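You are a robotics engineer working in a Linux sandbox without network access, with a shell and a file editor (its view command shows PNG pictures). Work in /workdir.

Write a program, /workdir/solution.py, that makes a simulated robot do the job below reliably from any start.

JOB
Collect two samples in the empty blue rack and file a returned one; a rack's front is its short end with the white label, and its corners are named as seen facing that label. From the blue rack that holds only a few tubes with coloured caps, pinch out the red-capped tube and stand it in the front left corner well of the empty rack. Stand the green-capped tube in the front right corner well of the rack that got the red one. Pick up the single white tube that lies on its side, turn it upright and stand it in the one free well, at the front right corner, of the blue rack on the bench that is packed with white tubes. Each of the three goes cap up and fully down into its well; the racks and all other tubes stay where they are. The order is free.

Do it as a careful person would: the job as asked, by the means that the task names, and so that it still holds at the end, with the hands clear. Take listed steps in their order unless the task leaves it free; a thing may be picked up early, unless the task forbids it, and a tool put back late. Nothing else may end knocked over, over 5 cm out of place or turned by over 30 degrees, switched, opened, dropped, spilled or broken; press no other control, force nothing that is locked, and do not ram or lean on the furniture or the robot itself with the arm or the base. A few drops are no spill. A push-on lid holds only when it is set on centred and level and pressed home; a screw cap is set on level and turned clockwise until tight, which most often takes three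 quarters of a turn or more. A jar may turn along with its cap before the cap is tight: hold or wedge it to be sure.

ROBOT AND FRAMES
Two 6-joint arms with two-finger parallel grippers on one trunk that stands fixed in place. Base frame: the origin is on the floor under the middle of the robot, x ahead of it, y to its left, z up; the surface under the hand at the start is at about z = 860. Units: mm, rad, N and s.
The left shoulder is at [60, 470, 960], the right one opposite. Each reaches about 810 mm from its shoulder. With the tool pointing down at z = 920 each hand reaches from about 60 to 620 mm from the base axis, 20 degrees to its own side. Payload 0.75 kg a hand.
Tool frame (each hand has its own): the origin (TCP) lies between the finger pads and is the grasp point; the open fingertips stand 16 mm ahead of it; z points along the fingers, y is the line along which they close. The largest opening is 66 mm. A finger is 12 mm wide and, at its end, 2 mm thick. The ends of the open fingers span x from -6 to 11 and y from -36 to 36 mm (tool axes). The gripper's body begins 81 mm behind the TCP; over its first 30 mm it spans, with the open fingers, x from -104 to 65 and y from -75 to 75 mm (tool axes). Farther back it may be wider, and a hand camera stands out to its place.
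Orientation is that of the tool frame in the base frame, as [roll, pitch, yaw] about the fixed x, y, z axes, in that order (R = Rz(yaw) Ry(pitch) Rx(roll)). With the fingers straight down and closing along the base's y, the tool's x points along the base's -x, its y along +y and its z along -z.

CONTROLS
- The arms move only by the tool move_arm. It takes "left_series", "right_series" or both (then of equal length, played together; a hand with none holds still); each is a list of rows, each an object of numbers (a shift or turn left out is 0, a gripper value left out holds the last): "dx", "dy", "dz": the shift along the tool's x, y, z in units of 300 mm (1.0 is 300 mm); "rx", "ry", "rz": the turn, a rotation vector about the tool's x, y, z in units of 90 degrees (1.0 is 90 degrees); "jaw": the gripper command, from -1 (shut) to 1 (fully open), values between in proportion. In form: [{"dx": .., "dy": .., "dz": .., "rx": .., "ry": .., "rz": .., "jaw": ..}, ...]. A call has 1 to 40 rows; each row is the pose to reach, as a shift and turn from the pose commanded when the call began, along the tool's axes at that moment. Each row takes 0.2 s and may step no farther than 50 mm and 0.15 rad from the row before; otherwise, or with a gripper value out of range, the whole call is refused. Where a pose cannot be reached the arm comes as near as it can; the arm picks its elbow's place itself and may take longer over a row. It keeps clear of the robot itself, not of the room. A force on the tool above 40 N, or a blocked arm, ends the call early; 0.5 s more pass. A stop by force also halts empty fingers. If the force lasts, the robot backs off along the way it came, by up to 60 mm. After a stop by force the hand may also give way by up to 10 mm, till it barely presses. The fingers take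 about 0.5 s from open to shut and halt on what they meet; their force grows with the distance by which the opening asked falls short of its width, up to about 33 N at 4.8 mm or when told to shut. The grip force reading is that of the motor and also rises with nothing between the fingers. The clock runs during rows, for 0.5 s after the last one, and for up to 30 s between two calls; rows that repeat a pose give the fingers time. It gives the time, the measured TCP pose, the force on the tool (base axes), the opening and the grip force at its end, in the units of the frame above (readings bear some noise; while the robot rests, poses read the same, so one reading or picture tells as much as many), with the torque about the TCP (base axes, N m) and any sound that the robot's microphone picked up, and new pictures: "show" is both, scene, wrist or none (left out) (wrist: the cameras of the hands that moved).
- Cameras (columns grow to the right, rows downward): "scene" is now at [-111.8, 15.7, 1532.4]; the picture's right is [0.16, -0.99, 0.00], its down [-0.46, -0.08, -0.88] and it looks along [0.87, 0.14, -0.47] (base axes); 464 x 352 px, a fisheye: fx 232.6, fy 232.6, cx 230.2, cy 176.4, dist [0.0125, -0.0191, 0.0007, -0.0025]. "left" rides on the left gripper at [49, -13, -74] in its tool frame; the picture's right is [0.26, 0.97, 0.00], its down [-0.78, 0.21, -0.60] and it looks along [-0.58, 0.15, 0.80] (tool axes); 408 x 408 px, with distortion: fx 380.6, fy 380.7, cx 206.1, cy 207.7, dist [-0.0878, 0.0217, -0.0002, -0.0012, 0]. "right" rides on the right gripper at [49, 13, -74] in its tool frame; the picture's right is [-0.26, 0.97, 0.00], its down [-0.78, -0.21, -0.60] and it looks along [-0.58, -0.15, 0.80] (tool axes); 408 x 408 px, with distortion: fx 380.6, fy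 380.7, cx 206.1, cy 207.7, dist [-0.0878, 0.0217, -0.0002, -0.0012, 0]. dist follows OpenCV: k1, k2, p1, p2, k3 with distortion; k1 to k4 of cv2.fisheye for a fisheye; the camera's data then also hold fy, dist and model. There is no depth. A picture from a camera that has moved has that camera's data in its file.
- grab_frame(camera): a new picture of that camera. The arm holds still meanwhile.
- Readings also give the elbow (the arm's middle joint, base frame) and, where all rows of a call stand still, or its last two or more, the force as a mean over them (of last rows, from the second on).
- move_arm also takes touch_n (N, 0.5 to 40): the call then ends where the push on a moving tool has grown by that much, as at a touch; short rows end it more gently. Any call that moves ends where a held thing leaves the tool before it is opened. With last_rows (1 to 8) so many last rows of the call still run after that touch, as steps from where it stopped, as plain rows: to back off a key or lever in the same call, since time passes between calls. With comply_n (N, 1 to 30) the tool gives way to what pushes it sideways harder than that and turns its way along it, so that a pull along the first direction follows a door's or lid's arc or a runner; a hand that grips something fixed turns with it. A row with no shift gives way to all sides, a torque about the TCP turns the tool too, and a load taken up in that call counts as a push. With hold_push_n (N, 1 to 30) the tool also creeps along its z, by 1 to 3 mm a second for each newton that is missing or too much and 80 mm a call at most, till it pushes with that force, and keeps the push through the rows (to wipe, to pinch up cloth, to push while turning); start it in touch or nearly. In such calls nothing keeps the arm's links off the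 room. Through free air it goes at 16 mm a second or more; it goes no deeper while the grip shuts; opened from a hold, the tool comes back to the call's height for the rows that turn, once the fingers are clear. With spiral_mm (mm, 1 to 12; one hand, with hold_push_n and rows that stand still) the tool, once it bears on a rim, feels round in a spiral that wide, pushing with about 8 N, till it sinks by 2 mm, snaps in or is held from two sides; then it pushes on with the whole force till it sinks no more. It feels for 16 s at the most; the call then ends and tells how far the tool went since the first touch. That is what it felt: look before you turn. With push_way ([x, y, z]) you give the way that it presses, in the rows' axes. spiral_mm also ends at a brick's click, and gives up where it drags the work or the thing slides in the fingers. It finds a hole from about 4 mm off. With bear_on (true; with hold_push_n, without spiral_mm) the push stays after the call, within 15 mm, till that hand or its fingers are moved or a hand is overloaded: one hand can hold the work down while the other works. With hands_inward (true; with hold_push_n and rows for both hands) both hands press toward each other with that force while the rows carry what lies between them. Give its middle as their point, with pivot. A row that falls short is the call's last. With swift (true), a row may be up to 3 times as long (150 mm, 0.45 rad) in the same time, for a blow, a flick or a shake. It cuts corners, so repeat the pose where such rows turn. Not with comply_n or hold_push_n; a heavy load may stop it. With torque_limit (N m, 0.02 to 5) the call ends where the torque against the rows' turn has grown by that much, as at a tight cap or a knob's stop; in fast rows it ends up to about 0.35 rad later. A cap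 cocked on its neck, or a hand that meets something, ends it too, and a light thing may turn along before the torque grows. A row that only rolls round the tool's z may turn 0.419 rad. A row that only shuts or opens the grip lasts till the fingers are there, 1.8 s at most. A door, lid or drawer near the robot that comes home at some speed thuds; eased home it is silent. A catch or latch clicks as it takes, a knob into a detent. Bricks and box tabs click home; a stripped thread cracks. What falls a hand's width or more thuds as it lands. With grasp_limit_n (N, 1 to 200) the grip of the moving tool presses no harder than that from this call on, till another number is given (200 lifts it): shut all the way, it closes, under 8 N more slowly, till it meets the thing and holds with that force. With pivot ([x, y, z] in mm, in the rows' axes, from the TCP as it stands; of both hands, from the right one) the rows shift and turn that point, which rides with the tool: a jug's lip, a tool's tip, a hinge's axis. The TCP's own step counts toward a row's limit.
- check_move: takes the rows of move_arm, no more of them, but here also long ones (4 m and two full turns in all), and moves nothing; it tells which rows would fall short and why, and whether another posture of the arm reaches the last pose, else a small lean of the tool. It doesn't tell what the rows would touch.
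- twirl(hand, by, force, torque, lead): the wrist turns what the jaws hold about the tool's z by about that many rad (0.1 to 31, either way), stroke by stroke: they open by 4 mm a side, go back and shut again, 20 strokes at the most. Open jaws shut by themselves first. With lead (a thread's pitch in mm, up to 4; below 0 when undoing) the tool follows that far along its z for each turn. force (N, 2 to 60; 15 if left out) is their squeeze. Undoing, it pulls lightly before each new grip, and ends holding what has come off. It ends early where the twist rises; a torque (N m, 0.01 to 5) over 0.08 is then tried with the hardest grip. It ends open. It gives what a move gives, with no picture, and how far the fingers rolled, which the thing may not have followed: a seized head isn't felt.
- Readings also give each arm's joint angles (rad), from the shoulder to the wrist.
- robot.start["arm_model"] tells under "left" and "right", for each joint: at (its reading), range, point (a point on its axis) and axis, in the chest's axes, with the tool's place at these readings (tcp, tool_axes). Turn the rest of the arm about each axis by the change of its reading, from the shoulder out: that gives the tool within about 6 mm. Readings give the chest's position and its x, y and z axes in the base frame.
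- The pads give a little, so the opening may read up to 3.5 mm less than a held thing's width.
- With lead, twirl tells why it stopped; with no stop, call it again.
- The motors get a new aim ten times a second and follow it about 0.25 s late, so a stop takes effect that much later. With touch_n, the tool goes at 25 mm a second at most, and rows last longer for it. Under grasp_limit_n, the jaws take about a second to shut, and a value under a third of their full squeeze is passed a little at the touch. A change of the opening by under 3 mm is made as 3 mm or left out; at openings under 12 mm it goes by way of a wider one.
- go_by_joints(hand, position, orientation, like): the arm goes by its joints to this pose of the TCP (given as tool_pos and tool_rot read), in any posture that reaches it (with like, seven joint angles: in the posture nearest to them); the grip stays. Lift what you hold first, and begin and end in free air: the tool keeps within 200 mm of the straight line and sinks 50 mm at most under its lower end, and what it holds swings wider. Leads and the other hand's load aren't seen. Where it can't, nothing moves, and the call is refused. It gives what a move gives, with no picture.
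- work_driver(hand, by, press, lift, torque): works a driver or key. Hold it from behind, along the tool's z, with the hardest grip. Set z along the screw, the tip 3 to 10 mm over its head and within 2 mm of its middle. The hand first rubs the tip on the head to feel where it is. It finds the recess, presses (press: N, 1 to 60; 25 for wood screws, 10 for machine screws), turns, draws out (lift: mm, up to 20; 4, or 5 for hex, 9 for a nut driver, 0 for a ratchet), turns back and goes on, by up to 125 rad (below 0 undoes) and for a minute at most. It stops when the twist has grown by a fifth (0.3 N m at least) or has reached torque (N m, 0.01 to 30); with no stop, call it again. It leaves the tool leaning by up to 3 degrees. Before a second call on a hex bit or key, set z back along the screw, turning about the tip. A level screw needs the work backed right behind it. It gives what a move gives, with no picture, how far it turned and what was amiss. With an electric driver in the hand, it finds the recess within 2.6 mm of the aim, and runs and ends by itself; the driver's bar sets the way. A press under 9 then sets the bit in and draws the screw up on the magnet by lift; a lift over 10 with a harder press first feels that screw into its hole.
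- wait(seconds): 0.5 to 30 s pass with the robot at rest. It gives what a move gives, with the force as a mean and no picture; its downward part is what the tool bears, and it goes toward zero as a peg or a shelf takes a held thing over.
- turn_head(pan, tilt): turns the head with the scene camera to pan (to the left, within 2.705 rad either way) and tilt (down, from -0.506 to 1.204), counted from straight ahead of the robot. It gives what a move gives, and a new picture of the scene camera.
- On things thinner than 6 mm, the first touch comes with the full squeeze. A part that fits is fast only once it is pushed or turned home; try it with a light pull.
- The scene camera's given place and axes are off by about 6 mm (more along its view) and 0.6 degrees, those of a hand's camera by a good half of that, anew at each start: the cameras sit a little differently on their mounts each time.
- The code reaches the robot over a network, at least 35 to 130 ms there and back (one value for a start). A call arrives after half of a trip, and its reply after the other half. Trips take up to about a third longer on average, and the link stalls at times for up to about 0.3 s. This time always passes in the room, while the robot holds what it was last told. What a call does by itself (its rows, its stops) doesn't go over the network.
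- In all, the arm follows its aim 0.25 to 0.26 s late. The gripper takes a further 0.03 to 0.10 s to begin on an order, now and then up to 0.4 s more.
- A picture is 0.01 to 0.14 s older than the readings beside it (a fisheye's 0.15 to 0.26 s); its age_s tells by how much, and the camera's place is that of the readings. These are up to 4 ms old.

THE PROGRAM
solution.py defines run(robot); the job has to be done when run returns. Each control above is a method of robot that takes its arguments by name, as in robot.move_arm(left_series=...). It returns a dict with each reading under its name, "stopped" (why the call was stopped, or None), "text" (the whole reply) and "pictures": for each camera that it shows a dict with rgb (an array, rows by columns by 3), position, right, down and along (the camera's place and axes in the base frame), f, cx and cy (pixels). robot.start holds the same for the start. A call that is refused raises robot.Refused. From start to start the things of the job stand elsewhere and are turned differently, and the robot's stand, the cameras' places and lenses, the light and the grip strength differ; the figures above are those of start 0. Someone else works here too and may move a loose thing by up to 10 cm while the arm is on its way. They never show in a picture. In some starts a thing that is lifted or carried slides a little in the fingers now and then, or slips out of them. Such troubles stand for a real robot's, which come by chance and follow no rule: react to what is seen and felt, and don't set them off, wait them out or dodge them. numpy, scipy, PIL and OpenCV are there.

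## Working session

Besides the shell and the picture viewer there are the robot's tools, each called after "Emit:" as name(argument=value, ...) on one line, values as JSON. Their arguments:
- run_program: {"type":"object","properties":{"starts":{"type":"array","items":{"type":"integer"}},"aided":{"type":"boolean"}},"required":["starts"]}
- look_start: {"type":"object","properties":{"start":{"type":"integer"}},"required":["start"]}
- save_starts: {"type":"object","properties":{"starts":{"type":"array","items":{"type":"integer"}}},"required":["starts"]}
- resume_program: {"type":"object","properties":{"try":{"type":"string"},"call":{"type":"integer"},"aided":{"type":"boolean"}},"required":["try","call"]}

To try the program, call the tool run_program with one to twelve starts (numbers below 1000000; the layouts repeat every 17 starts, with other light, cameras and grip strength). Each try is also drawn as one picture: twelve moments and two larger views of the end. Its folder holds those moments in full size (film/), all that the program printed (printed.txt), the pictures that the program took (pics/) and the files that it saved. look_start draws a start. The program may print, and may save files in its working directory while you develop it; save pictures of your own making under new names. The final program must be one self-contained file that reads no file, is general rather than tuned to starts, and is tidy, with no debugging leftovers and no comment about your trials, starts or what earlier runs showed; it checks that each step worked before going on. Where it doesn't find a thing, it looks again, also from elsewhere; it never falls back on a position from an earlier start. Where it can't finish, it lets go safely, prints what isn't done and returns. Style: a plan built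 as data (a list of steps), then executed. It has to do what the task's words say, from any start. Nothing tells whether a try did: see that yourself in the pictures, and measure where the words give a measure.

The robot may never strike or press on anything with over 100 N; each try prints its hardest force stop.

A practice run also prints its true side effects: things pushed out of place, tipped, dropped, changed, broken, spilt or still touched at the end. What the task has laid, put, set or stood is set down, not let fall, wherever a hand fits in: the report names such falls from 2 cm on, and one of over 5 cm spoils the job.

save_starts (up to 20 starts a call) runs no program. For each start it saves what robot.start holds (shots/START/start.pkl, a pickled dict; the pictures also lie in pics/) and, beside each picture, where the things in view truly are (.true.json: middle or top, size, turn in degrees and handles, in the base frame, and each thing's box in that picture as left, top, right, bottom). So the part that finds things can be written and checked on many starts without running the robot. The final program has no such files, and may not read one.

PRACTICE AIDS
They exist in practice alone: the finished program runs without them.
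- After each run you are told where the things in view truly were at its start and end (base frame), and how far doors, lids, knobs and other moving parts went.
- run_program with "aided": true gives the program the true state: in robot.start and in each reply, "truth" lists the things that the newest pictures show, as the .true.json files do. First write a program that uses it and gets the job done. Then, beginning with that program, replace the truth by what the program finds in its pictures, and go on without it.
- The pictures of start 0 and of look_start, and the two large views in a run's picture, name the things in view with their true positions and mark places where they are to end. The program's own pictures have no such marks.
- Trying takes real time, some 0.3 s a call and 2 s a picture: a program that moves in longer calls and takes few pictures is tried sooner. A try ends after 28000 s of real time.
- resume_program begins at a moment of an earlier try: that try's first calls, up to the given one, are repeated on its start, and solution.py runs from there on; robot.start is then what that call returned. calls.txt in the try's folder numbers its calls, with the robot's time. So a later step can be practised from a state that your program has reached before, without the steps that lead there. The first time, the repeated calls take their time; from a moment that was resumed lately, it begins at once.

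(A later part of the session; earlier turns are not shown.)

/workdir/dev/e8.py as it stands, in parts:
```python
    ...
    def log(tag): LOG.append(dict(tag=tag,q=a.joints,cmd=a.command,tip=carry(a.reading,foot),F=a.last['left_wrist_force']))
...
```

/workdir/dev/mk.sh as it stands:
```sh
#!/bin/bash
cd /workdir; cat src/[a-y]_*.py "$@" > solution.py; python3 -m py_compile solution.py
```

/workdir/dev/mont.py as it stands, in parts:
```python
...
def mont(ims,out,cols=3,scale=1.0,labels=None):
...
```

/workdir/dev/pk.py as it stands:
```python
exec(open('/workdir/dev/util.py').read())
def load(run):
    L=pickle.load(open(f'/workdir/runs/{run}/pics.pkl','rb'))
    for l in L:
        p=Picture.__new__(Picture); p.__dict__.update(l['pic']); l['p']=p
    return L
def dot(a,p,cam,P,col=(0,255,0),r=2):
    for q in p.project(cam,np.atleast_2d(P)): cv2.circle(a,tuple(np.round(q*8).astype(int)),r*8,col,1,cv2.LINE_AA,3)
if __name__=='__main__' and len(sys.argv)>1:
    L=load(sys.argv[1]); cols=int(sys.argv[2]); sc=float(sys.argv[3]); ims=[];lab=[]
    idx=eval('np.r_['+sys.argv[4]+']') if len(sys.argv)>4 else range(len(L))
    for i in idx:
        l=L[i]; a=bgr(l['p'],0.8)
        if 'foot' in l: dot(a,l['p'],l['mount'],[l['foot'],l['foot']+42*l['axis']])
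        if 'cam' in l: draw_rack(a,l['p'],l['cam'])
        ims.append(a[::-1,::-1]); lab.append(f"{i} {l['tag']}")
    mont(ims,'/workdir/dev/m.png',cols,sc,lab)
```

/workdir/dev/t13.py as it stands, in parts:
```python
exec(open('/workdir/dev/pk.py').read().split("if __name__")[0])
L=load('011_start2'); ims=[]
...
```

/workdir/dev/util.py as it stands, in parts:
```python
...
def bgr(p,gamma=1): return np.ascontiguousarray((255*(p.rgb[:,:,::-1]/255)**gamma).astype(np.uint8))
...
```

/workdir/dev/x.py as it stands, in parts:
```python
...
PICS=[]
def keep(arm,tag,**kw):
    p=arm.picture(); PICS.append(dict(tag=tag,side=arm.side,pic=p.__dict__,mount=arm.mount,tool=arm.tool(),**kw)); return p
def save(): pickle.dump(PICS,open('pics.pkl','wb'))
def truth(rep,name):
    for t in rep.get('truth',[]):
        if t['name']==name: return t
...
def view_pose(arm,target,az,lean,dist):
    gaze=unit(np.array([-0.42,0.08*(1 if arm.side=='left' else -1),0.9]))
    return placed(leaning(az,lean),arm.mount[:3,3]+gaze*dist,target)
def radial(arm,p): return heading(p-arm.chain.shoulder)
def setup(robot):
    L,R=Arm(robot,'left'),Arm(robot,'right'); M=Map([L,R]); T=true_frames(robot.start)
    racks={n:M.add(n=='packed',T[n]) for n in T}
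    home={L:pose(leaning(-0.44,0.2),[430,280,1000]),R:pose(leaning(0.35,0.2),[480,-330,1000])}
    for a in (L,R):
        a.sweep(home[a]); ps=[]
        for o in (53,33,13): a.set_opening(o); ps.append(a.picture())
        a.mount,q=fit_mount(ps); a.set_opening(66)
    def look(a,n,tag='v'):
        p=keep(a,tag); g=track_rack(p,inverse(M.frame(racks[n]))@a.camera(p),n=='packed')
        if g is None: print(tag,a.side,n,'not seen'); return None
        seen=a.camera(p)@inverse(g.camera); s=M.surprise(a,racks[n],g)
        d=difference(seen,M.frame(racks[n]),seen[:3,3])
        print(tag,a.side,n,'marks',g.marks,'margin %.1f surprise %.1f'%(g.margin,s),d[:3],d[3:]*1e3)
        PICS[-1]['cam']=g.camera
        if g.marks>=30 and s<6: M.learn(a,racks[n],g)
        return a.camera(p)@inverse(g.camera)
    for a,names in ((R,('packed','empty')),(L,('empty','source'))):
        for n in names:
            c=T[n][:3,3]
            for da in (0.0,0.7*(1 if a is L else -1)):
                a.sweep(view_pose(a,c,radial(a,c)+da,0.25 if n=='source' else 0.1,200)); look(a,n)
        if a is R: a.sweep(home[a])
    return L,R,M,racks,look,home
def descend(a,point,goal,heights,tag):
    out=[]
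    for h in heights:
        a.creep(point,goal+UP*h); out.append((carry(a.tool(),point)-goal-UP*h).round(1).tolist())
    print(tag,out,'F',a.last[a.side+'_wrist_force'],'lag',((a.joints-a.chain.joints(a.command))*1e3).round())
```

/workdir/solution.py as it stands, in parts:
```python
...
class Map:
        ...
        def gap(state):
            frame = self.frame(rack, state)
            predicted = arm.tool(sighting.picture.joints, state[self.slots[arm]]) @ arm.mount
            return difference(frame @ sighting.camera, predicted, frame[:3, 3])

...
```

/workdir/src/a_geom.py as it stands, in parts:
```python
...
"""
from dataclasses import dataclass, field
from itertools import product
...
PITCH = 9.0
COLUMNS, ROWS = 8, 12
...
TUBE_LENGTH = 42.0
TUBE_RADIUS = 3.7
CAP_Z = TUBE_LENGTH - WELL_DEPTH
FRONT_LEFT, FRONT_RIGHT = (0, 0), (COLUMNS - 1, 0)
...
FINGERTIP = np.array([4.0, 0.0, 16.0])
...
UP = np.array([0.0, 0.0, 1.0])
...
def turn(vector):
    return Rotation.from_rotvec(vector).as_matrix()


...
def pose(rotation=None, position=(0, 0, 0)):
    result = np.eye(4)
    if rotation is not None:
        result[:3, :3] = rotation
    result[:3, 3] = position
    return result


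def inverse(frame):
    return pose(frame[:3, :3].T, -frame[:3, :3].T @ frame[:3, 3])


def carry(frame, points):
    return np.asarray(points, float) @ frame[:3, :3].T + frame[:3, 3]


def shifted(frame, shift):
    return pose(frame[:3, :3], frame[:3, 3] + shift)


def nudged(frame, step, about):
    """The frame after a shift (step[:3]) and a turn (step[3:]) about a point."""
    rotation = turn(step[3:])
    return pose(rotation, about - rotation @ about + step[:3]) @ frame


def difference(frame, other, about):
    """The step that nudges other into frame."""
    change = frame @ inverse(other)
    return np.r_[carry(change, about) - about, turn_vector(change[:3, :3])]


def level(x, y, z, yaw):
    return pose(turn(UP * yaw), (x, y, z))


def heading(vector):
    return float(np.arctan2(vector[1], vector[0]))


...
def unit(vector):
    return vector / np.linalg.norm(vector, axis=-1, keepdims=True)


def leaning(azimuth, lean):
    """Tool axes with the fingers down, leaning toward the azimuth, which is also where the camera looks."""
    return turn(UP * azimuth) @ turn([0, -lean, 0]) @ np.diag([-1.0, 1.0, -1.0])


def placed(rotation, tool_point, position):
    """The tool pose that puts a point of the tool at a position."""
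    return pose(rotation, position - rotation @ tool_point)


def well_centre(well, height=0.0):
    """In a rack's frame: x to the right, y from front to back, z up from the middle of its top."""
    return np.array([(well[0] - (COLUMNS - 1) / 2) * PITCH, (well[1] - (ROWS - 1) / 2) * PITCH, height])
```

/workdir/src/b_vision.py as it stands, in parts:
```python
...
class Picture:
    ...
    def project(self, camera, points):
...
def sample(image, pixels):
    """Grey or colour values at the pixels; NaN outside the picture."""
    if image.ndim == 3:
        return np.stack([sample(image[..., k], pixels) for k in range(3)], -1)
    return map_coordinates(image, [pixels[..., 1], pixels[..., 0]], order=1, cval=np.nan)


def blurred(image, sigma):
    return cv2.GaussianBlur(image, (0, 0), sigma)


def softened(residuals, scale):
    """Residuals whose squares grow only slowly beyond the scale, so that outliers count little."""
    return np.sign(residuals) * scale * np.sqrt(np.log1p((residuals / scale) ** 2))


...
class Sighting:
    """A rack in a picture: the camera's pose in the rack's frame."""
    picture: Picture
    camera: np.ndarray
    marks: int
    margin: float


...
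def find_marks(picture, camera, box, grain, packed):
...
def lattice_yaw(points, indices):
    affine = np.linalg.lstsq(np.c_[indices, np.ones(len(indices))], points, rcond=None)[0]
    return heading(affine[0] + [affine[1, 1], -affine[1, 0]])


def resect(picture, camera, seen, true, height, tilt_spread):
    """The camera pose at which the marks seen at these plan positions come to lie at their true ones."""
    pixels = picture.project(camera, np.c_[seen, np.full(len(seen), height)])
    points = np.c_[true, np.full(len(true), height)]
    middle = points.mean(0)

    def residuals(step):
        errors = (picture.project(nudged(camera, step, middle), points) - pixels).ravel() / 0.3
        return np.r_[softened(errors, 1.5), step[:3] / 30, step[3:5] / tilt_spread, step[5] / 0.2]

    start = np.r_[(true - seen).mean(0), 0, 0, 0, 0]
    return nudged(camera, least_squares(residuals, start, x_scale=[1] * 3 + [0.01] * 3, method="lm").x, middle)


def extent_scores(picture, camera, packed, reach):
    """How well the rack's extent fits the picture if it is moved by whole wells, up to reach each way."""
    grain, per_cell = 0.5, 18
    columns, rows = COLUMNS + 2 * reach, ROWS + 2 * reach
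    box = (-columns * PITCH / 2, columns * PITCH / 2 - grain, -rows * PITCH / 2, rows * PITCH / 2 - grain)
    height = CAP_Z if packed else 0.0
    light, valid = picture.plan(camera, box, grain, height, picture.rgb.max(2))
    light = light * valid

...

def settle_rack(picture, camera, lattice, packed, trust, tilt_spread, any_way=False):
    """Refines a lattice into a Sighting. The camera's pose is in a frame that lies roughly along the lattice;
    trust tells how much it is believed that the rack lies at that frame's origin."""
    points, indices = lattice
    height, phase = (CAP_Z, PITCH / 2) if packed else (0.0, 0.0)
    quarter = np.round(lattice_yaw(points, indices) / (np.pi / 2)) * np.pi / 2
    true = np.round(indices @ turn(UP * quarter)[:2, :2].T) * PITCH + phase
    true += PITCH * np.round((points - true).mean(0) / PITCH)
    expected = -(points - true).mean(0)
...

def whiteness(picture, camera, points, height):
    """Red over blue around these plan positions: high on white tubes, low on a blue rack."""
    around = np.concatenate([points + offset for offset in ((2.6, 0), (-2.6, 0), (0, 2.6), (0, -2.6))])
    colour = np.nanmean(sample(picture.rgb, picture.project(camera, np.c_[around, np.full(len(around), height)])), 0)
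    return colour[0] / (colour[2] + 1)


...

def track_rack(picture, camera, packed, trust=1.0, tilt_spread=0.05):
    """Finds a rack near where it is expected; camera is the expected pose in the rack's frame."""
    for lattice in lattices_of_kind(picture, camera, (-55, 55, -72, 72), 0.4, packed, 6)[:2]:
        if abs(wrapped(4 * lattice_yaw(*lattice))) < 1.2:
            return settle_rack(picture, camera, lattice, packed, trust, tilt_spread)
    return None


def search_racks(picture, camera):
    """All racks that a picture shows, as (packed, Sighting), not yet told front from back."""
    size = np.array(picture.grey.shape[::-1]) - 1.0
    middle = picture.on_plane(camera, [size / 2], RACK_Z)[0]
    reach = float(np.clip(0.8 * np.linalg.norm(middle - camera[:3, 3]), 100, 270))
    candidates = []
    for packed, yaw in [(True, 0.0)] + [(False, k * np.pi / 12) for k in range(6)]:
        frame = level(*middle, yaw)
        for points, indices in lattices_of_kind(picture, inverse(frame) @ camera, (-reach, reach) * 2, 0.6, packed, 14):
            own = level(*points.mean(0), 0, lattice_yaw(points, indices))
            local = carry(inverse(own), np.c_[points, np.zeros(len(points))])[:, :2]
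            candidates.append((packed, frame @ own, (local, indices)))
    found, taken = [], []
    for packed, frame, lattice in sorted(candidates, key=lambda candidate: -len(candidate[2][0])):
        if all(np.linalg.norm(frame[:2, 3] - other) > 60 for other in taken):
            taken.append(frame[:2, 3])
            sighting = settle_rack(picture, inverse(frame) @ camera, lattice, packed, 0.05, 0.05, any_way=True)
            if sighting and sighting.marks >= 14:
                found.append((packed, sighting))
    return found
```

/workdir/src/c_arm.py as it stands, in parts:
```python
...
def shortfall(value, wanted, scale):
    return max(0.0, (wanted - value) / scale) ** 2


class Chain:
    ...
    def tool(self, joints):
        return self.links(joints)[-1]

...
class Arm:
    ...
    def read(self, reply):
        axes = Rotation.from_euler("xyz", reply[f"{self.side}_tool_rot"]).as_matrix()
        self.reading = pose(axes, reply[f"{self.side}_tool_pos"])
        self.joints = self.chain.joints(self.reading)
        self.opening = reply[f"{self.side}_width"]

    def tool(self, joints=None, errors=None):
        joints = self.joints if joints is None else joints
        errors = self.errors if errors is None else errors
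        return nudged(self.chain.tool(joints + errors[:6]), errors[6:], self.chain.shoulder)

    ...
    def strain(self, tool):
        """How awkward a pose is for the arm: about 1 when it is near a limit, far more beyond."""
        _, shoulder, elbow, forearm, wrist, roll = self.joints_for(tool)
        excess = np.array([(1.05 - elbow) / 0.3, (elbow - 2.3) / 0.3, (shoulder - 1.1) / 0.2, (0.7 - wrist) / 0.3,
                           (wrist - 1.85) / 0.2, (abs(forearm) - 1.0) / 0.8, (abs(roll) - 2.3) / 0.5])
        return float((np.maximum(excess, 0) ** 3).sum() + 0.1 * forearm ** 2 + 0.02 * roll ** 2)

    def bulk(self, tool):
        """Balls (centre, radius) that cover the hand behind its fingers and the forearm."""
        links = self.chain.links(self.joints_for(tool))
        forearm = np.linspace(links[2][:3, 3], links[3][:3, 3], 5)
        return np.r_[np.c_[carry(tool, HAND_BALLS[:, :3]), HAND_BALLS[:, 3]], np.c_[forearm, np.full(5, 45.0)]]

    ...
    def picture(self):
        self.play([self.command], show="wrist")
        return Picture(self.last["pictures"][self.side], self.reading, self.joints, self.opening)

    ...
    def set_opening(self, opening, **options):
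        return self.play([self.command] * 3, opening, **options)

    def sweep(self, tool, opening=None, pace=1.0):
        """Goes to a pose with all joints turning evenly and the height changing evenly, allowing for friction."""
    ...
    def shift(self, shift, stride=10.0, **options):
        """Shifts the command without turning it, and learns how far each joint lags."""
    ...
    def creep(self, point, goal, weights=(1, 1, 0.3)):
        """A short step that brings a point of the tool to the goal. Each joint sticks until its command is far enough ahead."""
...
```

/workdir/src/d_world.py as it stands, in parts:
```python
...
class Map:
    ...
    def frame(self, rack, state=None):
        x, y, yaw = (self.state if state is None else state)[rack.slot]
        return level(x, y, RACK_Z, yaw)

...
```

```bash
cd /workdir; python3 - <<'E'
s=open('/workdir/dev/x.py').read()
s=s.replace("    home={","    M.covariance[racks['packed'].slot,racks['packed'].slot]=np.diag([0.1,0.1,1e-5])\n    home={")
s=s.replace("for a,names in ((R,('packed','empty')),(L,('empty','source'))):","for a,names in ((R,('packed','empty')),(L,('empty',))):")
s=s.replace("print(tag,a.side,n,'marks'","if tag!='v': print(tag,a.side,n,'marks'")
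open('/workdir/dev/x.py','w').write(s)
E
cat > dev/e9.py <<'E'
def run(robot):
    L,R,M,racks,look,home=setup(robot)
    try:
        c=np.array(truth(robot.start,'stray tube')['centre'],float)
        tube=pose(turn([np.pi/2,0,0]),[c[0],c[1]+21,863.6])
        L.sweep(view_pose(L,c,radial(L,c),0.0,260)); keep(L,'far',tube=inverse(L.tool())@tube)
        L.sweep(view_pose(L,c,radial(L,c)+0.8,0.0,170)); keep(L,'near',tube=inverse(L.tool())@tube)
        g=carry(tube,[0,0,13])-UP*2.6; Rm=leaning(-np.pi/2,0.15)
        L.sweep(placed(Rm,FINGERTIP,g+UP*45),opening=30); L.shift(-UP*28); keep(L,'hover',tube=inverse(L.tool())@tube)
        descend(L,FINGERTIP,g,(10,5,2,0),'pick'); keep(L,'down',tube=inverse(L.tool())@tube)
        L.set_opening(0); print('grip',L.opening,L.last['left_gripper_force']); held=inverse(L.tool())@tube; keep(L,'shut',tube=held)
        L.shift(UP*70); keep(L,'up',tube=held)
        take=inverse(placed(leaning(0,0.15),FINGERTIP,UP*(TUBE_LENGTH-7)))
        def poses(x):
            t=pose(turn(UP*x[3])@turn([x[4],0,0]),x[:3]*100)
            return t@level(0,0,0,x[5])@inverse(held), t@level(0,0,0,x[6])@inverse(take)
        def cost(x):
            g,r=poses(x); bg,br=L.bulk(g),R.bulk(r); low=min((b[:,2]-b[:,3]).min() for b in (bg,br))
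            return L.strain(g)+R.strain(r)+shortfall(gap(bg,br),45,10)+shortfall(low,935,10)+shortfall(x[2]*100,935,10)+((x[:3]*100-[*c[:2],900])**2).sum()/150**2
        o=minimize(cost,[c[0]/100-.3,c[1]/100-.5,9.6,0,0.9,0,0],method='BFGS',options=dict(maxiter=25)); gp,rp=poses(o.x); print(o.fun,o.x)
        L.sweep(gp); t=L.tool()@held; ax=t[:3,2]
        R.sweep(shifted(rp,ax*120)); keep(R,'r120',tube=inverse(R.tool())@t)
        R.sweep(shifted(rp,ax*45),opening=26); keep(R,'r45',tube=inverse(R.tool())@t); keep(L,'l45',tube=held)
        R.shift(-ax*22); keep(R,'r20',tube=inverse(R.tool())@t)
        goal=carry(t,[0,0,35]); out=[]
        for h in (14,9,5,2,0):
            R.creep(FINGERTIP,goal+ax*h,weights=(1,1,1)); out.append(((carry(R.tool(),FINGERTIP)-goal-ax*h)@R.tool()[:3,:3]).round(1).tolist())
        print('take',out,R.last['stopped']); keep(R,'r0',tube=inverse(R.tool())@t)
        R.set_opening(0); print('grip',R.opening,R.last['right_gripper_force']); h2=inverse(R.tool())@t; keep(R,'both',tube=h2); keep(L,'both',tube=held)
        L.set_opening(24); L.shift(-L.tool()[:3,2]*50); keep(R,'got',tube=h2); keep(L,'gave',tube=inverse(L.tool())@R.tool()@h2)
        L.sweep(shifted(L.tool(),[-30,80,60]),opening=66)
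        g=carry(M.frame(racks['packed']),well_centre(FRONT_RIGHT)); foot=h2[:3,3]
        Rm=leaning(radial(R,g),0.15); Rm=turn(np.cross(Rm@h2[:3,2],UP))@Rm
        R.sweep(placed(Rm,foot,g+UP*50))
        L.sweep(view_pose(L,g+UP*50,radial(L,g),0.6,300)); print('spot',L.strain(L.tool()),gap(L.bulk(L.tool()),R.bulk(R.tool())))
        look(L,'packed','spot'); PICS[-1]['tube']=inverse(L.tool())@R.tool()@h2
        R.shift(-UP*25); F=look(R,'packed','hover'); PICS[-1]['tube']=h2
        keep(L,'spot2',tube=inverse(L.tool())@R.tool()@h2)
        print('TRUTH',truth(L.last,'stray tube'),carry(R.tool()@h2,[0,0,21]))
    finally: save()
E
python3 - <<'E'
s=open('/workdir/dev/pk.py').read()
s=s.replace("        if 'cam' in l","        if 'tube' in l: dot(a,l['p'],l['mount'],carry(l['tube'],[[0,0,0],[0,0,42]]))\n        if 'cam' in l")
open('/workdir/dev/pk.py','w').write(s)
E
dev/mk.sh dev/x.py dev/e9.py
```

```text
(no output)
```

Emit:
run_program(starts=[3], aided=true)

```text
start 3: the program ran to its end; ended at 103 s after 73 calls; force stops 0; side effects: stray tube is still touched; picture: runs/013_start3/film.png
truly, at the start (base frame, mm): red capped tube middle [520.0, 32.0, 881.0], turned -90.0 degrees; empty rack well a1 top [431.0, -47.0, 862.0], turned 72.0 degrees; green capped tube middle [520.0, -31.0, 881.0], turned -90.0 degrees; empty rack well h1 top [450.0, 13.0, 862.0], turned 72.0 degrees; stray tube middle [410.0, 179.0, 864.0], turned -90.0 degrees; full rack well h1 top [370.0, -201.0, 862.0], turned -90.0 degrees; sample tube middle [371.0, -139.0, 883.0], turned 135.0 degrees; sample tube middle [371.0, -148.0, 883.0], turned 90.0 degrees; sample tube middle [370.0, -157.0, 883.0], turned 0.0 degrees; sample tube middle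 [371.0, -166.0, 883.0], turned 135.0 degrees; sample tube middle [370.0, -175.0, 883.0], turned 0.0 degrees; sample tube middle [380.0, -138.0, 883.0], turned 180.0 degrees; sample tube middle [379.0, -148.0, 883.0], turned 45.0 degrees; sample tube middle [379.0, -157.0, 883.0], turned 45.0 degrees; sample tube middle [371.0, -183.0, 883.0], turned 180.0 degrees; sample tube middle [380.0, -166.0, 883.0], turned 135.0 degrees
truly, at the end (base frame, mm): empty rack well h1 top [450.0, 13.0, 862.0], turned 72.0 degrees; stray tube middle [367.0, -204.0, 940.0], turned -27.0 degrees; full rack well h1 top [370.0, -201.0, 862.0], turned -90.0 degrees; sample tube middle [370.0, -193.0, 883.0], turned 0.0 degrees; sample tube middle [379.0, -201.0, 883.0], turned -45.0 degrees; sample tube middle [380.0, -192.0, 883.0], turned 180.0 degrees; sample tube middle [371.0, -183.0, 883.0], turned 180.0 degrees; sample tube middle [388.0, -201.0, 883.0], turned -90.0 degrees; sample tube middle [380.0, -184.0, 883.0], turned 135.0 degrees; sample tube middle [388.0, -192.0, 883.0], turned -45.0 degrees; sample tube middle [389.0, -183.0, 883.0], turned 180.0 degrees; sample tube middle [370.0, -175.0, 883.0], turned 0.0 degrees; sample tube middle [397.0, -202.0, 883.0], turned 0.0 degrees; sample tube middle [380.0, -175.0, 883.0], turned 135.0 degrees; sample tube middle [397.0, -193.0, 883.0], turned 0.0 degrees; sample tube middle [388.0, -174.0, 883.0], turned -90.0 degrees
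truly, parts that move: clear key slides from 0 (shut) to 2 (open) mm: -0 at the start, -0 to -0 on the way, -0 at the end; scan key slides from 0 (shut) to 2 (open) mm: -0 at the start, -0 to -0 on the way, -0 at the end; scanner hood turns from 0 (shut) to 100 (open) degrees: -0 at the start, -0 to -0 on the way, -0 at the end; covers drawer slides from 0 (shut) to 380 (open) mm: 0 at the start, 0 to 0 on the way, 0 at the end; picker guard slides from 0 (shut) to 300 (open) mm: 0 at the start, 0 to 0 on the way, 0 at the end
pick [[1.0, -0.3, -0.0], [-0.2, 0.8, 0.2], [-0.8, -0.8, -0.1], [-0.8, -0.6, 0.0]] F [3.6, -3.3, 9.2] lag [ -4. -16.  -3.  -4.   0.  -0.]
grip 5.5 32.6
0.33611890054182103 [ 3.95  1.5   9.35  0.15  1.05  0.08 -0.29]
take [[-0.2, 0.8, -0.9], [0.3, -1.2, 0.2], [-0.1, -0.2, 0.1], [-0.5, 0.4, 0.1], [-0.5, 0.2, -0.1]] None
grip 7.0 33.1
spot 5.138517948588858e-05 73.83208539440889
spot left packed marks 95 margin 14.9 surprise 1.1 [ 0.56  1.2  -0.21] [-0.59  3.1  -1.16]
hover right packed marks 31 margin 3.9 surprise 0.7 [ 0.12 -0.18 -0.04] [-5.17 -1.46  0.77]
TRUTH {'name': 'stray tube', 'centre': [367.0, -204.0, 940.0], 'size': [8.0, 8.0, 42.0], 'yaw': -27.0, 'tilt': 1, 'foot_top_z': [919.0, 961.0]} [ 368.35 -203.02  940.31]
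```

```bash
cd /workdir; python3 dev/pk.py 013_start3 5 0.85 6:24
```

```text
(no output)
```

View /workdir/dev/m.png

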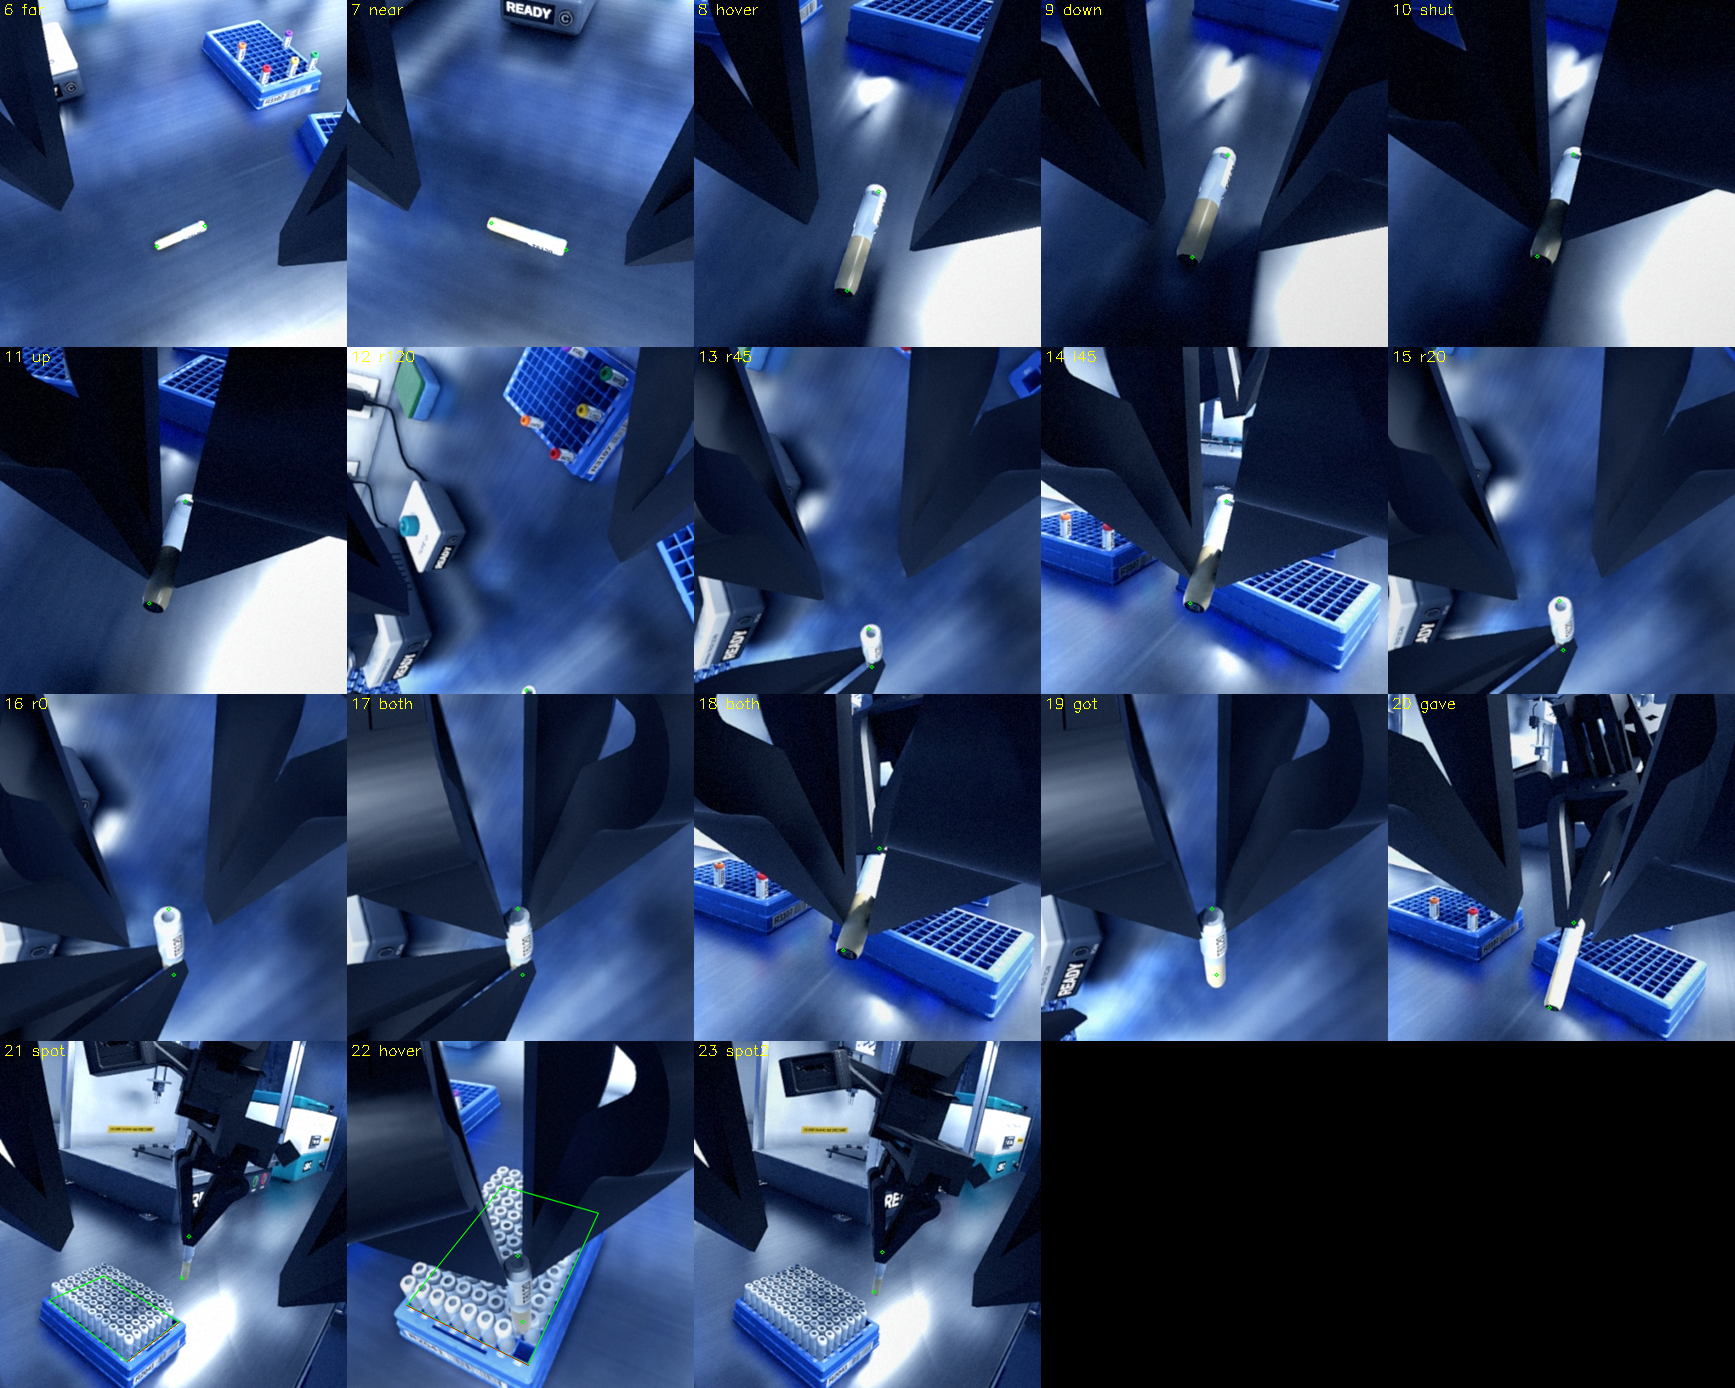

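```bash
cd /workdir; cat > dev/t17.py <<'E'
exec(open('/workdir/dev/pk.py').read().split("if __name__")[0])
L=load('013_start3'); ims=[]
for i in (6,7,8,9,14,19,20,21,22):
    l=L[i]; p=l['p']; t=l['tube']; c=l['mount'][:3,3]; mid=carry(t,[0,0,21]); n=unit(np.cross(t[:3,2],mid-c))
    u,h=np.meshgrid(np.arange(-8,8.01,0.1),np.arange(48,-7,-0.1)); P=t[:3,3]+u[...,None]*n+h[...,None]*t[:3,2]
    px=p.project(l['mount'],P).astype(np.float32); a=cv2.remap(bgr(p,0.8),px[...,0],px[...,1],cv2.INTER_CUBIC)
    for k in range(0,43,2): a[480-k*10,:(12 if k%10==0 else 5)]=(0,255,0)
    for k in range(-4,5): a[:8,80+k*10]=(0,255,0)
    ims.append(a); print(i,round(np.degrees(np.arccos(unit(mid-c)@t[:3,2]))),[sample(p.rgb,p.project(l['mount'],carry(t,[0,0,h]))[None])[0].round().tolist() for h in (6,14,28)])
mont(ims,'dev/m.png',9,1.15)
E
python3 dev/t17.py
```

```text
6 78 [[254.0, 252.0, 251.0], [255.0, 255.0, 255.0], [254.0, 253.0, 253.0]]
7 97 [[254.0, 254.0, 254.0], [254.0, 255.0, 255.0], [255.0, 255.0, 255.0]]
8 57 [[139.0, 146.0, 145.0], [182.0, 185.0, 176.0], [168.0, 209.0, 248.0]]
9 51 [[49.0, 60.0, 62.0], [150.0, 153.0, 139.0], [163.0, 199.0, 231.0]]
14 51 [[71.0, 89.0, 105.0], [54.0, 65.0, 70.0], [251.0, 253.0, 253.0]]
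19 149 [[253.0, 255.0, 224.0], [253.0, 255.0, 255.0], [248.0, 255.0, 255.0]]
20 61 [[243.0, 244.0, 233.0], [241.0, 242.0, 237.0], [236.0, 243.0, 241.0]]
21 117 [[118.0, 136.0, 154.0], [113.0, 128.0, 137.0], [66.0, 102.0, 160.0]]
22 149 [[131.0, 142.0, 140.0], [167.0, 189.0, 213.0], [139.0, 173.0, 212.0]]
```

View /workdir/dev/m.png

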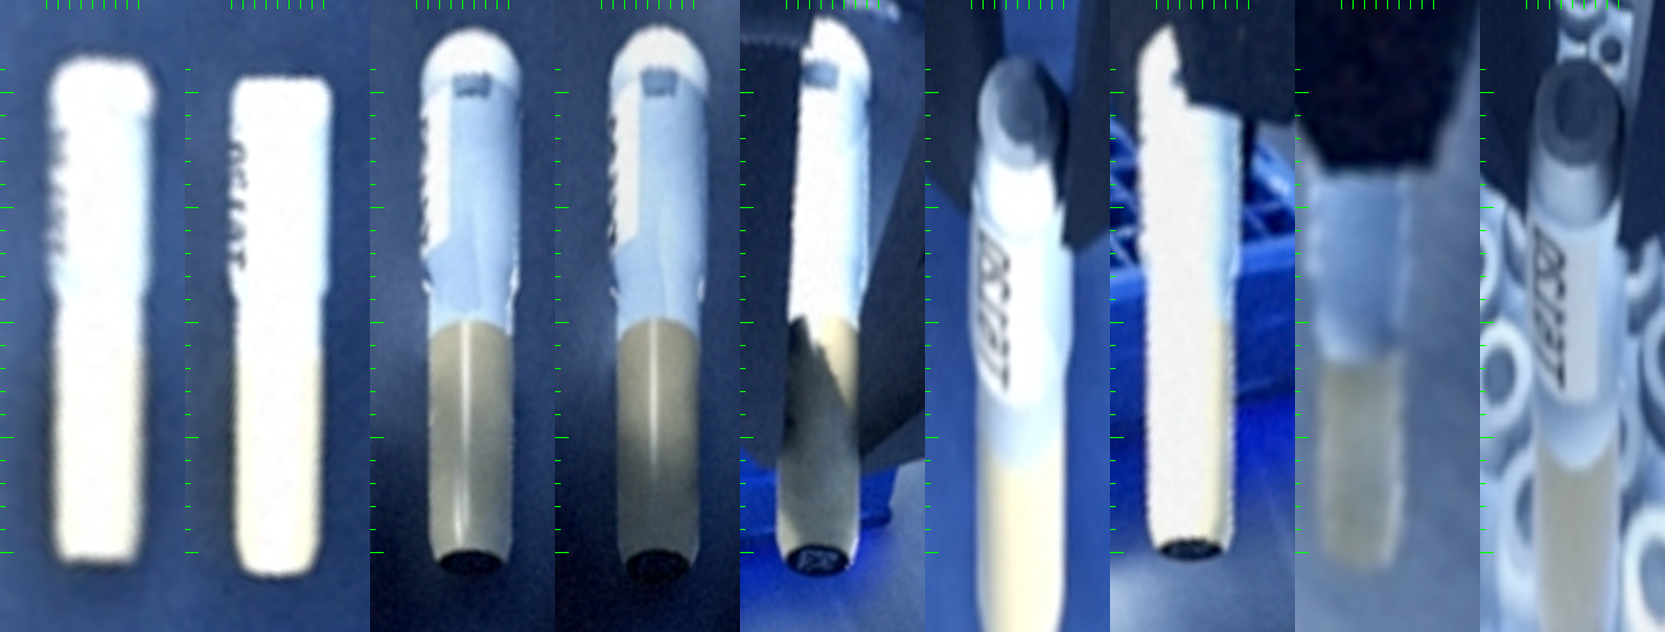

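```bash
cd /workdir
cat > src/bb_tubes.py <<'E'
E
rm src/bb_tubes.py
python3 - <<'E'
s=open('/workdir/src/a_geom.py').read()
s=s.replace("TUBE_RADIUS = 3.7\n","TUBE_RADIUS = 3.8\nTUBE_PROFILE = np.array([(0, 2.8), (3.5, 3.55), (21.5, 3.55), (24, 4.05), (41, 4.15), (42, 3.6)])\n")
open('/workdir/src/a_geom.py','w').write(s)
s=open('/workdir/src/b_vision.py').read()
a=s.index('def resect'); b=s.index('def extent_scores')
s=s[:a]+'''def resect(picture, camera, seen, true, height, spread):
    """The camera pose at which the marks seen at these plan positions come to lie at their true ones."""
    pixels = picture.project(camera, np.c_[seen, np.full(len(seen), height)])
    points = np.c_[true, np.full(len(true), height)]
    middle = points.mean(0)

    def residuals(step):
        errors = (picture.project(nudged(camera, step, middle), points) - pixels).ravel() / 0.3
        return np.r_[softened(errors, 1.5), step / spread]

    start = np.r_[(true - seen).mean(0), 0, 0, 0, 0]
    return nudged(camera, least_squares(residuals, start, x_scale=[1] * 3 + [0.01] * 3, method="lm").x, middle)


'''+s[b:]
a=s.index('def settle_rack'); b=s.index('def whiteness')
s=s[:a]+'''def track_rack(picture, camera, packed, spread=(3, 3, 0.6, 0.004, 0.004, 0.008)):
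    """Finds a rack within a few millimetres of its place; camera is the expected pose in the rack's frame."""
    height, phase = (CAP_Z, PITCH / 2) if packed else (0.0, 0.0)
    half = np.array([COLUMNS, ROWS]) * PITCH / 2
    for tolerance in (1.2, 0.7):
        seen, _ = find_marks(picture, camera, (-half[0] - 2, half[0] + 2, -half[1] - 2, half[1] + 2), 0.3, packed)
        true = np.round((seen - phase) / PITCH) * PITCH + phase
        within = (np.abs(true) < half - 1).all(1)
        seen, true = seen[within], true[within]
        agree = np.linalg.norm((seen - true)[:, None] - (seen - true), axis=2) < tolerance
        good = agree[agree.sum(1).argmax()] if len(seen) else agree.any(0)
        if good.sum() < max(3, 0.4 * len(seen)):
            return None
        camera = resect(picture, camera, seen[good], true[good], height, np.array(spread))
    return Sighting(picture, camera, int(good.sum()))


def settle_rack(picture, camera, lattice, packed):
    """Refines a lattice into a Sighting of the whole rack. The camera's pose is in a frame along the lattice."""
    points, indices = lattice
    height, phase = (CAP_Z, PITCH / 2) if packed else (0.0, 0.0)
    quarter = np.round(lattice_yaw(points, indices) / (np.pi / 2)) * np.pi / 2
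    true = np.round(indices @ turn(UP * quarter)[:2, :2].T) * PITCH + phase
    true += PITCH * np.round((points - true).mean(0) / PITCH)
    camera = resect(picture, camera, points, true, height, ANYWHERE)
    reach, options = 7, []
    steps = np.arange(-reach, reach + 1) * PITCH
    for yaw in (0, np.pi / 2):
        turned = level(0, 0, 0, yaw) @ camera
        scores = extent_scores(picture, turned, packed, reach)
        for flat in np.argsort(-scores.ravel())[:2]:
            row, column = np.unravel_index(flat, scores.shape)
            options.append((scores[row, column], shifted(turned, [-steps[column], -steps[row], 0])))
    options.sort(key=lambda option: -option[0])
    sighting = track_rack(picture, options[0][1], packed, ANYWHERE)
    return sighting and replace(sighting, margin=float(options[0][0] - options[1][0]))


'''+s[b:]
a=s.index('def track_rack(picture, camera, packed, trust'); b=s.index('def search_racks')
s=s[:a]+s[b:]
s=s.replace("lattice, packed, 0.05, 0.05, any_way=True)","lattice, packed)")
s=s.replace('''    margin: float
''','''    margin: float = 0.0


ANYWHERE = np.array([30, 30, 30, 0.05, 0.05, 0.2])
''')
s=s.rstrip()+'''


# ---------------------------------------------------------------- tubes in pictures

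@dataclass
class Trace:
    """A tube in a picture: the pixels at which two heights on its axis appear, the first one known along the axis too."""
    picture: Picture
    camera: np.ndarray
    heights: np.ndarray
    pixels: np.ndarray
    quality: float


def on_axis(tube, heights):
    return carry(tube, np.multiply.outer(heights, UP))


def tube_outline(picture, camera, tube, span):
    """The outline of a tube between two heights, in pieces of five pixels, and the outward normals there."""
    eye = carry(inverse(tube), camera[:3, 3])

    def surface(heights, angles):
        radii = np.interp(heights, *TUBE_PROFILE.T)
        return picture.project(camera, carry(tube, np.c_[radii * np.cos(angles), radii * np.sin(angles), heights]))

    foot, cap = picture.project(camera, on_axis(tube, np.array(span)))
    up = unit(cap - foot)
    right = np.array([up[1], -up[0]])
    heights = np.linspace(span[0] + 3, span[1] - 2, 5 * int((span[1] - span[0]) / 9))
    pixels = [surface(heights, heading(eye) + side * np.arccos(min(1, TUBE_RADIUS / np.hypot(*eye[:2])))) for side in (-1, 1)]
    normals = [np.tile(right * np.sign((side - foot).mean(0) @ right), (len(side), 1)) for side in pixels]
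    fan = np.linspace(-0.8, 0.8, 5)[:, None]
    for rings, outward, shown in ((TUBE_PROFILE[:2, 0], -up, span[0] == 0 and eye[2] > -20),
                                  (TUBE_PROFILE[-2:, 0], up, span[1] == TUBE_LENGTH)):
        if shown:
            rim = surface(np.repeat(rings, 48), np.tile(np.arange(48) * np.pi / 24, 2))
            normals.append(np.cos(fan) * outward + np.sin(fan) * right)
            pixels.append(rim[(normals[-1] @ rim.T).argmax(1)])
    return np.vstack(pixels).reshape(-1, 5, 2), np.vstack(normals).reshape(-1, 5, 2), up


def trace_tube(picture, camera, tube, span, reach=6.0, swing=0.3):
    """Finds the part of a tube between two heights near its expected pose: up to reach off and turned by up to swing."""
    pixels, normals, up = tube_outline(picture, camera, tube, span)
    heights = np.array({(True, False): span, (False, True): span[::-1]}.get((span[0] == 0, span[1] == TUBE_LENGTH),
                                                                          (np.mean(span), span[1])), float)
    middle = picture.project(camera, on_axis(tube, np.mean(span)))
    scale = picture.matrix[0, 0] / carry(inverse(camera), on_axis(tube, np.mean(span)))[2]
    axes = np.array([[up[1], -up[0]], up])

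    def moved(points, steps):
        """Steps are shifts across and along the tube (mm) and a turn."""
        spin = np.exp(1j * steps[..., 2])[..., None]
        flat = ((points - middle).reshape(-1, 2) @ [1, 1j]) * spin + (middle + scale * steps[..., :2] @ axes)[..., None, :] @ [1, 1j]
        return np.stack([flat.real, flat.imag], -1).reshape(steps.shape[:-1] + points.shape)

    colours = np.log(blurred(picture.rgb, max(0.6, 0.35 * scale)) + 15)
    tones = np.dstack([colours @ np.float32([0.45, 0.45, 0.1]), colours[..., 0] - colours[..., 2]])
    steps = np.array(list(product(np.arange(-reach, reach + 0.1, 0.6), np.arange(-reach, reach + 0.1, 1.0),
                                  np.arange(-swing, swing + 0.01, 0.05))))
    probes = pixels[..., None, :] + normals[..., None, :] * scale * np.array([-2.3, -0.9, 0.9, 2.3])[:, None]
    maps = moved(probes, steps).reshape(len(steps), -1, 2).astype(np.float32)
    seen = cv2.remap(tones, maps, None, cv2.INTER_LINEAR, borderMode=cv2.BORDER_REPLICATE).reshape(len(steps), -1, 5, 4, 2)
    brighter, warmer = np.moveaxis((seen[..., :2, :] - seen[..., 2:, :]).mean((2, 3)), -1, 0)
    contrast = np.maximum(np.maximum(brighter, -0.6 * brighter) + 1.5 * warmer, 0)
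    scores = np.log1p(contrast / 0.15).mean(1) - 0.1 * ((steps / [reach, reach, swing]) ** 2).sum(1)
    step = np.r_[steps[scores.argmax()], 0]

    fine = np.log(blurred(picture.rgb, 0.6) + 40)
    pixels, normals = pixels.reshape(-1, 2), normals.reshape(-1, 2)
    for window in (max(2.0, 1.1 * scale), max(1.5, 0.5 * scale)):
        offsets = np.linspace(-window, window, 25)
        base = moved(pixels, step[:3])
        ways = moved(pixels + normals, step[:3]) - base
        across = (base + step[3] * ways)[:, None] + offsets[:, None] * ways[:, None]
        slope = np.nan_to_num(np.linalg.norm(sample(fine, across + 0.7 * ways[:, None]) - sample(fine, across - 0.7 * ways[:, None]), axis=2))
        best = (slope * np.exp(-0.3 * (offsets / window) ** 2)).argmax(1)
        found = (slope.max(1) > 0.05) & (best > 0) & (best < len(offsets) - 1)
        edges, start = across[np.arange(len(best)), best], step

        def errors(step):
            return ((edges - moved(pixels, step[:3])) * ways).sum(1) - step[3]

        step = least_squares(lambda step: np.r_[softened(errors(step) * found / 0.4, 1.2), (step - start)[:3] / [2, 2, 0.1], step[3] / 0.5],
                             step, x_scale=[1, 1, 0.05, 1], method="lm").x
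    quality = float(np.mean(found & (np.abs(errors(step)) < max(0.7, 0.25 * scale))))
    return Trace(picture, camera, heights, moved(picture.project(camera, on_axis(tube, heights)), step[:3]), quality)


def locate_tube(traces, slacks, guess, about, spread):
    """The tube pose that fits the traces best. Each camera's place is trusted to its slack (mm), and the guess
    to this spread of shifts and of turns about a point. Also gives the misfit, in standard deviations."""
    def residuals(step):
        tube, errors = nudged(guess, step, about), [step / spread]
        for trace, slack in zip(traces, slacks):
            points = on_axis(tube, trace.heights)
            off = trace.picture.project(trace.camera, points) - trace.pixels
            off *= carry(inverse(trace.camera), points)[:, 2:] / trace.picture.matrix[0, 0]
            along = unit(trace.pixels[1] - trace.pixels[0])
            errors += [off[0] / slack, [(off[1] - off[0]) @ [along[1], -along[0]] / 0.2]]
        return np.concatenate(errors)

    fit = least_squares(residuals, np.zeros(6), x_scale=[1] * 3 + [0.02] * 3, method="lm")
    return nudged(guess, fit.x, about), float(np.linalg.norm(fit.fun[6:]))
'''
open('/workdir/src/b_vision.py','w').write(s)
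s=open('/workdir/src/a_geom.py').read()
s=s.replace("dataclass, field","dataclass, field, replace")
open('/workdir/src/a_geom.py','w').write(s)
E
cat >> dev/pk.py <<'E'
def frame_of(foot,axis):
    return pose(turn(np.cross(UP,axis)/max(1e-9,np.linalg.norm(np.cross(UP,axis)))*np.arccos(axis[2])),foot)
def show_trace(tr,tube,span,size=200):
    p=tr.picture; px,_,_=tube_outline(p,tr.camera,tube,span); ref=p.project(tr.camera,on_axis(tube,tr.heights))@[1,1j]; got=tr.pixels@[1,1j]
    sp=(got[1]-got[0])/(ref[1]-ref[0]); z=(px.reshape(-1,2)@[1,1j]-ref[0])*sp+got[0]
    c=z.mean(); half=max(25,np.abs(z-c).max()*1.4); k=size/2/half
    Mx=np.array([[k,0,size/2-k*c.real],[0,k,size/2-k*c.imag]]); a=cv2.warpAffine(bgr(p,0.8),Mx,(size,size),flags=cv2.INTER_CUBIC)
    for w,col in [(v,(0,0,255)) for v in z]+[(v,(0,255,0)) for v in got]+[(ref[0],(255,0,255))]:
        cv2.circle(a,tuple(np.round((Mx@[w.real,w.imag,1])*8).astype(int)),8,col,-1,cv2.LINE_AA,3)
    return a[::-1,::-1]
E
cat > dev/t18.py <<'E'
sys_argv=[]
import sys; sys.argv=sys.argv[:1]
exec(open('/workdir/dev/pk.py').read())
ims=[];lab=[]
def go(l,t,span,name):
    t0=time.time(); tr=trace_tube(l['p'],l['mount'],t,span); ims.append(show_trace(tr,t,span)); lab.append(f"{name} {tr.quality:.2f} {time.time()-t0:.2f}s"); return tr
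L=load('013_start3')
for i,span in ((6,(0,42)),(7,(0,42)),(8,(0,42)),(9,(0,42)),(11,(22,42)),(13,(22,42)),(14,(22,42)),(15,(22,42)),(16,(22,42)),(19,(0,28)),(20,(0,28)),(21,(0,28)),(22,(0,28)),(23,(0,28))): go(L[i],L[i]['tube'],span,i)
L=load('011_start2'); t=frame_of(L[13]['foot'],L[13]['axis']); T={}
for i in (11,13,14,15): T[i]=go(L[i],t,(0,28),i)
for i,j in ((12,13),(16,15)):
    l=dict(L[i]); l['mount']=inverse(L[j]['tool'])@l['tool']@l['mount']; T[i]=go(l,t,(0,28),i)
    f,m=locate_tube([T[j],T[i]],[0.15,0.5],t,FINGERTIP,np.array([3,.5,3,.03,.15,.03])); print(i,f[:3,3],f[:3,2],t[:3,3],t[:3,2],m)
mont(ims,'dev/m.png',7,1,lab)
F=L[12]['tool']@L[12]['mount']@inverse(L[12]['cam'])
for i in range(13,20):
    l=L[i]; cam=inverse(F)@l['tool']@l['mount']; g=track_rack(l['p'],cam,False)
    if g is None: print(i,None); continue
    print(i,l['tag'],g.marks,difference(g.camera,cam,well_centre((0,0)))*[1,1,1,1e3,1e3,1e3], 'foot',carry(g.camera@inverse(l['mount']),t[:3,3])-well_centre((0,0)))
E
python3 dev/t18.py
```

```text
12 [18.96 -0.08 45.68] [-0.42 -0.   -0.91] [16.4  -0.08 45.27] [-0.41 -0.   -0.91] 3.0075258929468847
16 [19.69  0.3  42.49] [-0.5  -0.01 -0.87] [16.4  -0.08 45.27] [-0.41 -0.   -0.91] 1.4567185931924496
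13 None
14 rim 4 [ 0.5   0.29 -0.7  -0.25 -0.51  1.24] foot [ 0.89 -0.23  2.31]
15 in 4 [ 1.24  0.4   0.02 -0.6  -0.63  1.33] foot [-2.1  -0.81 -0.59]
16 spot in 77 [ 0.03  1.12 -0.03 -0.14  1.76  0.23] foot [-62.05 121.96 108.07]
17 let go 11 [ -3.27   0.75  -1.    -1.28  -5.54 -27.5 ] foot [ -2.35  -0.58 -22.46]
18 after 4 [ -3.23   0.79  -0.82  -3.67  -0.91 -20.55] foot [ 0.38 -0.3   0.87]
19 pre 4 [ -2.84   0.87  -0.73  -1.39  -0.82 -18.5 ] foot [4.48 0.69 6.38]
```

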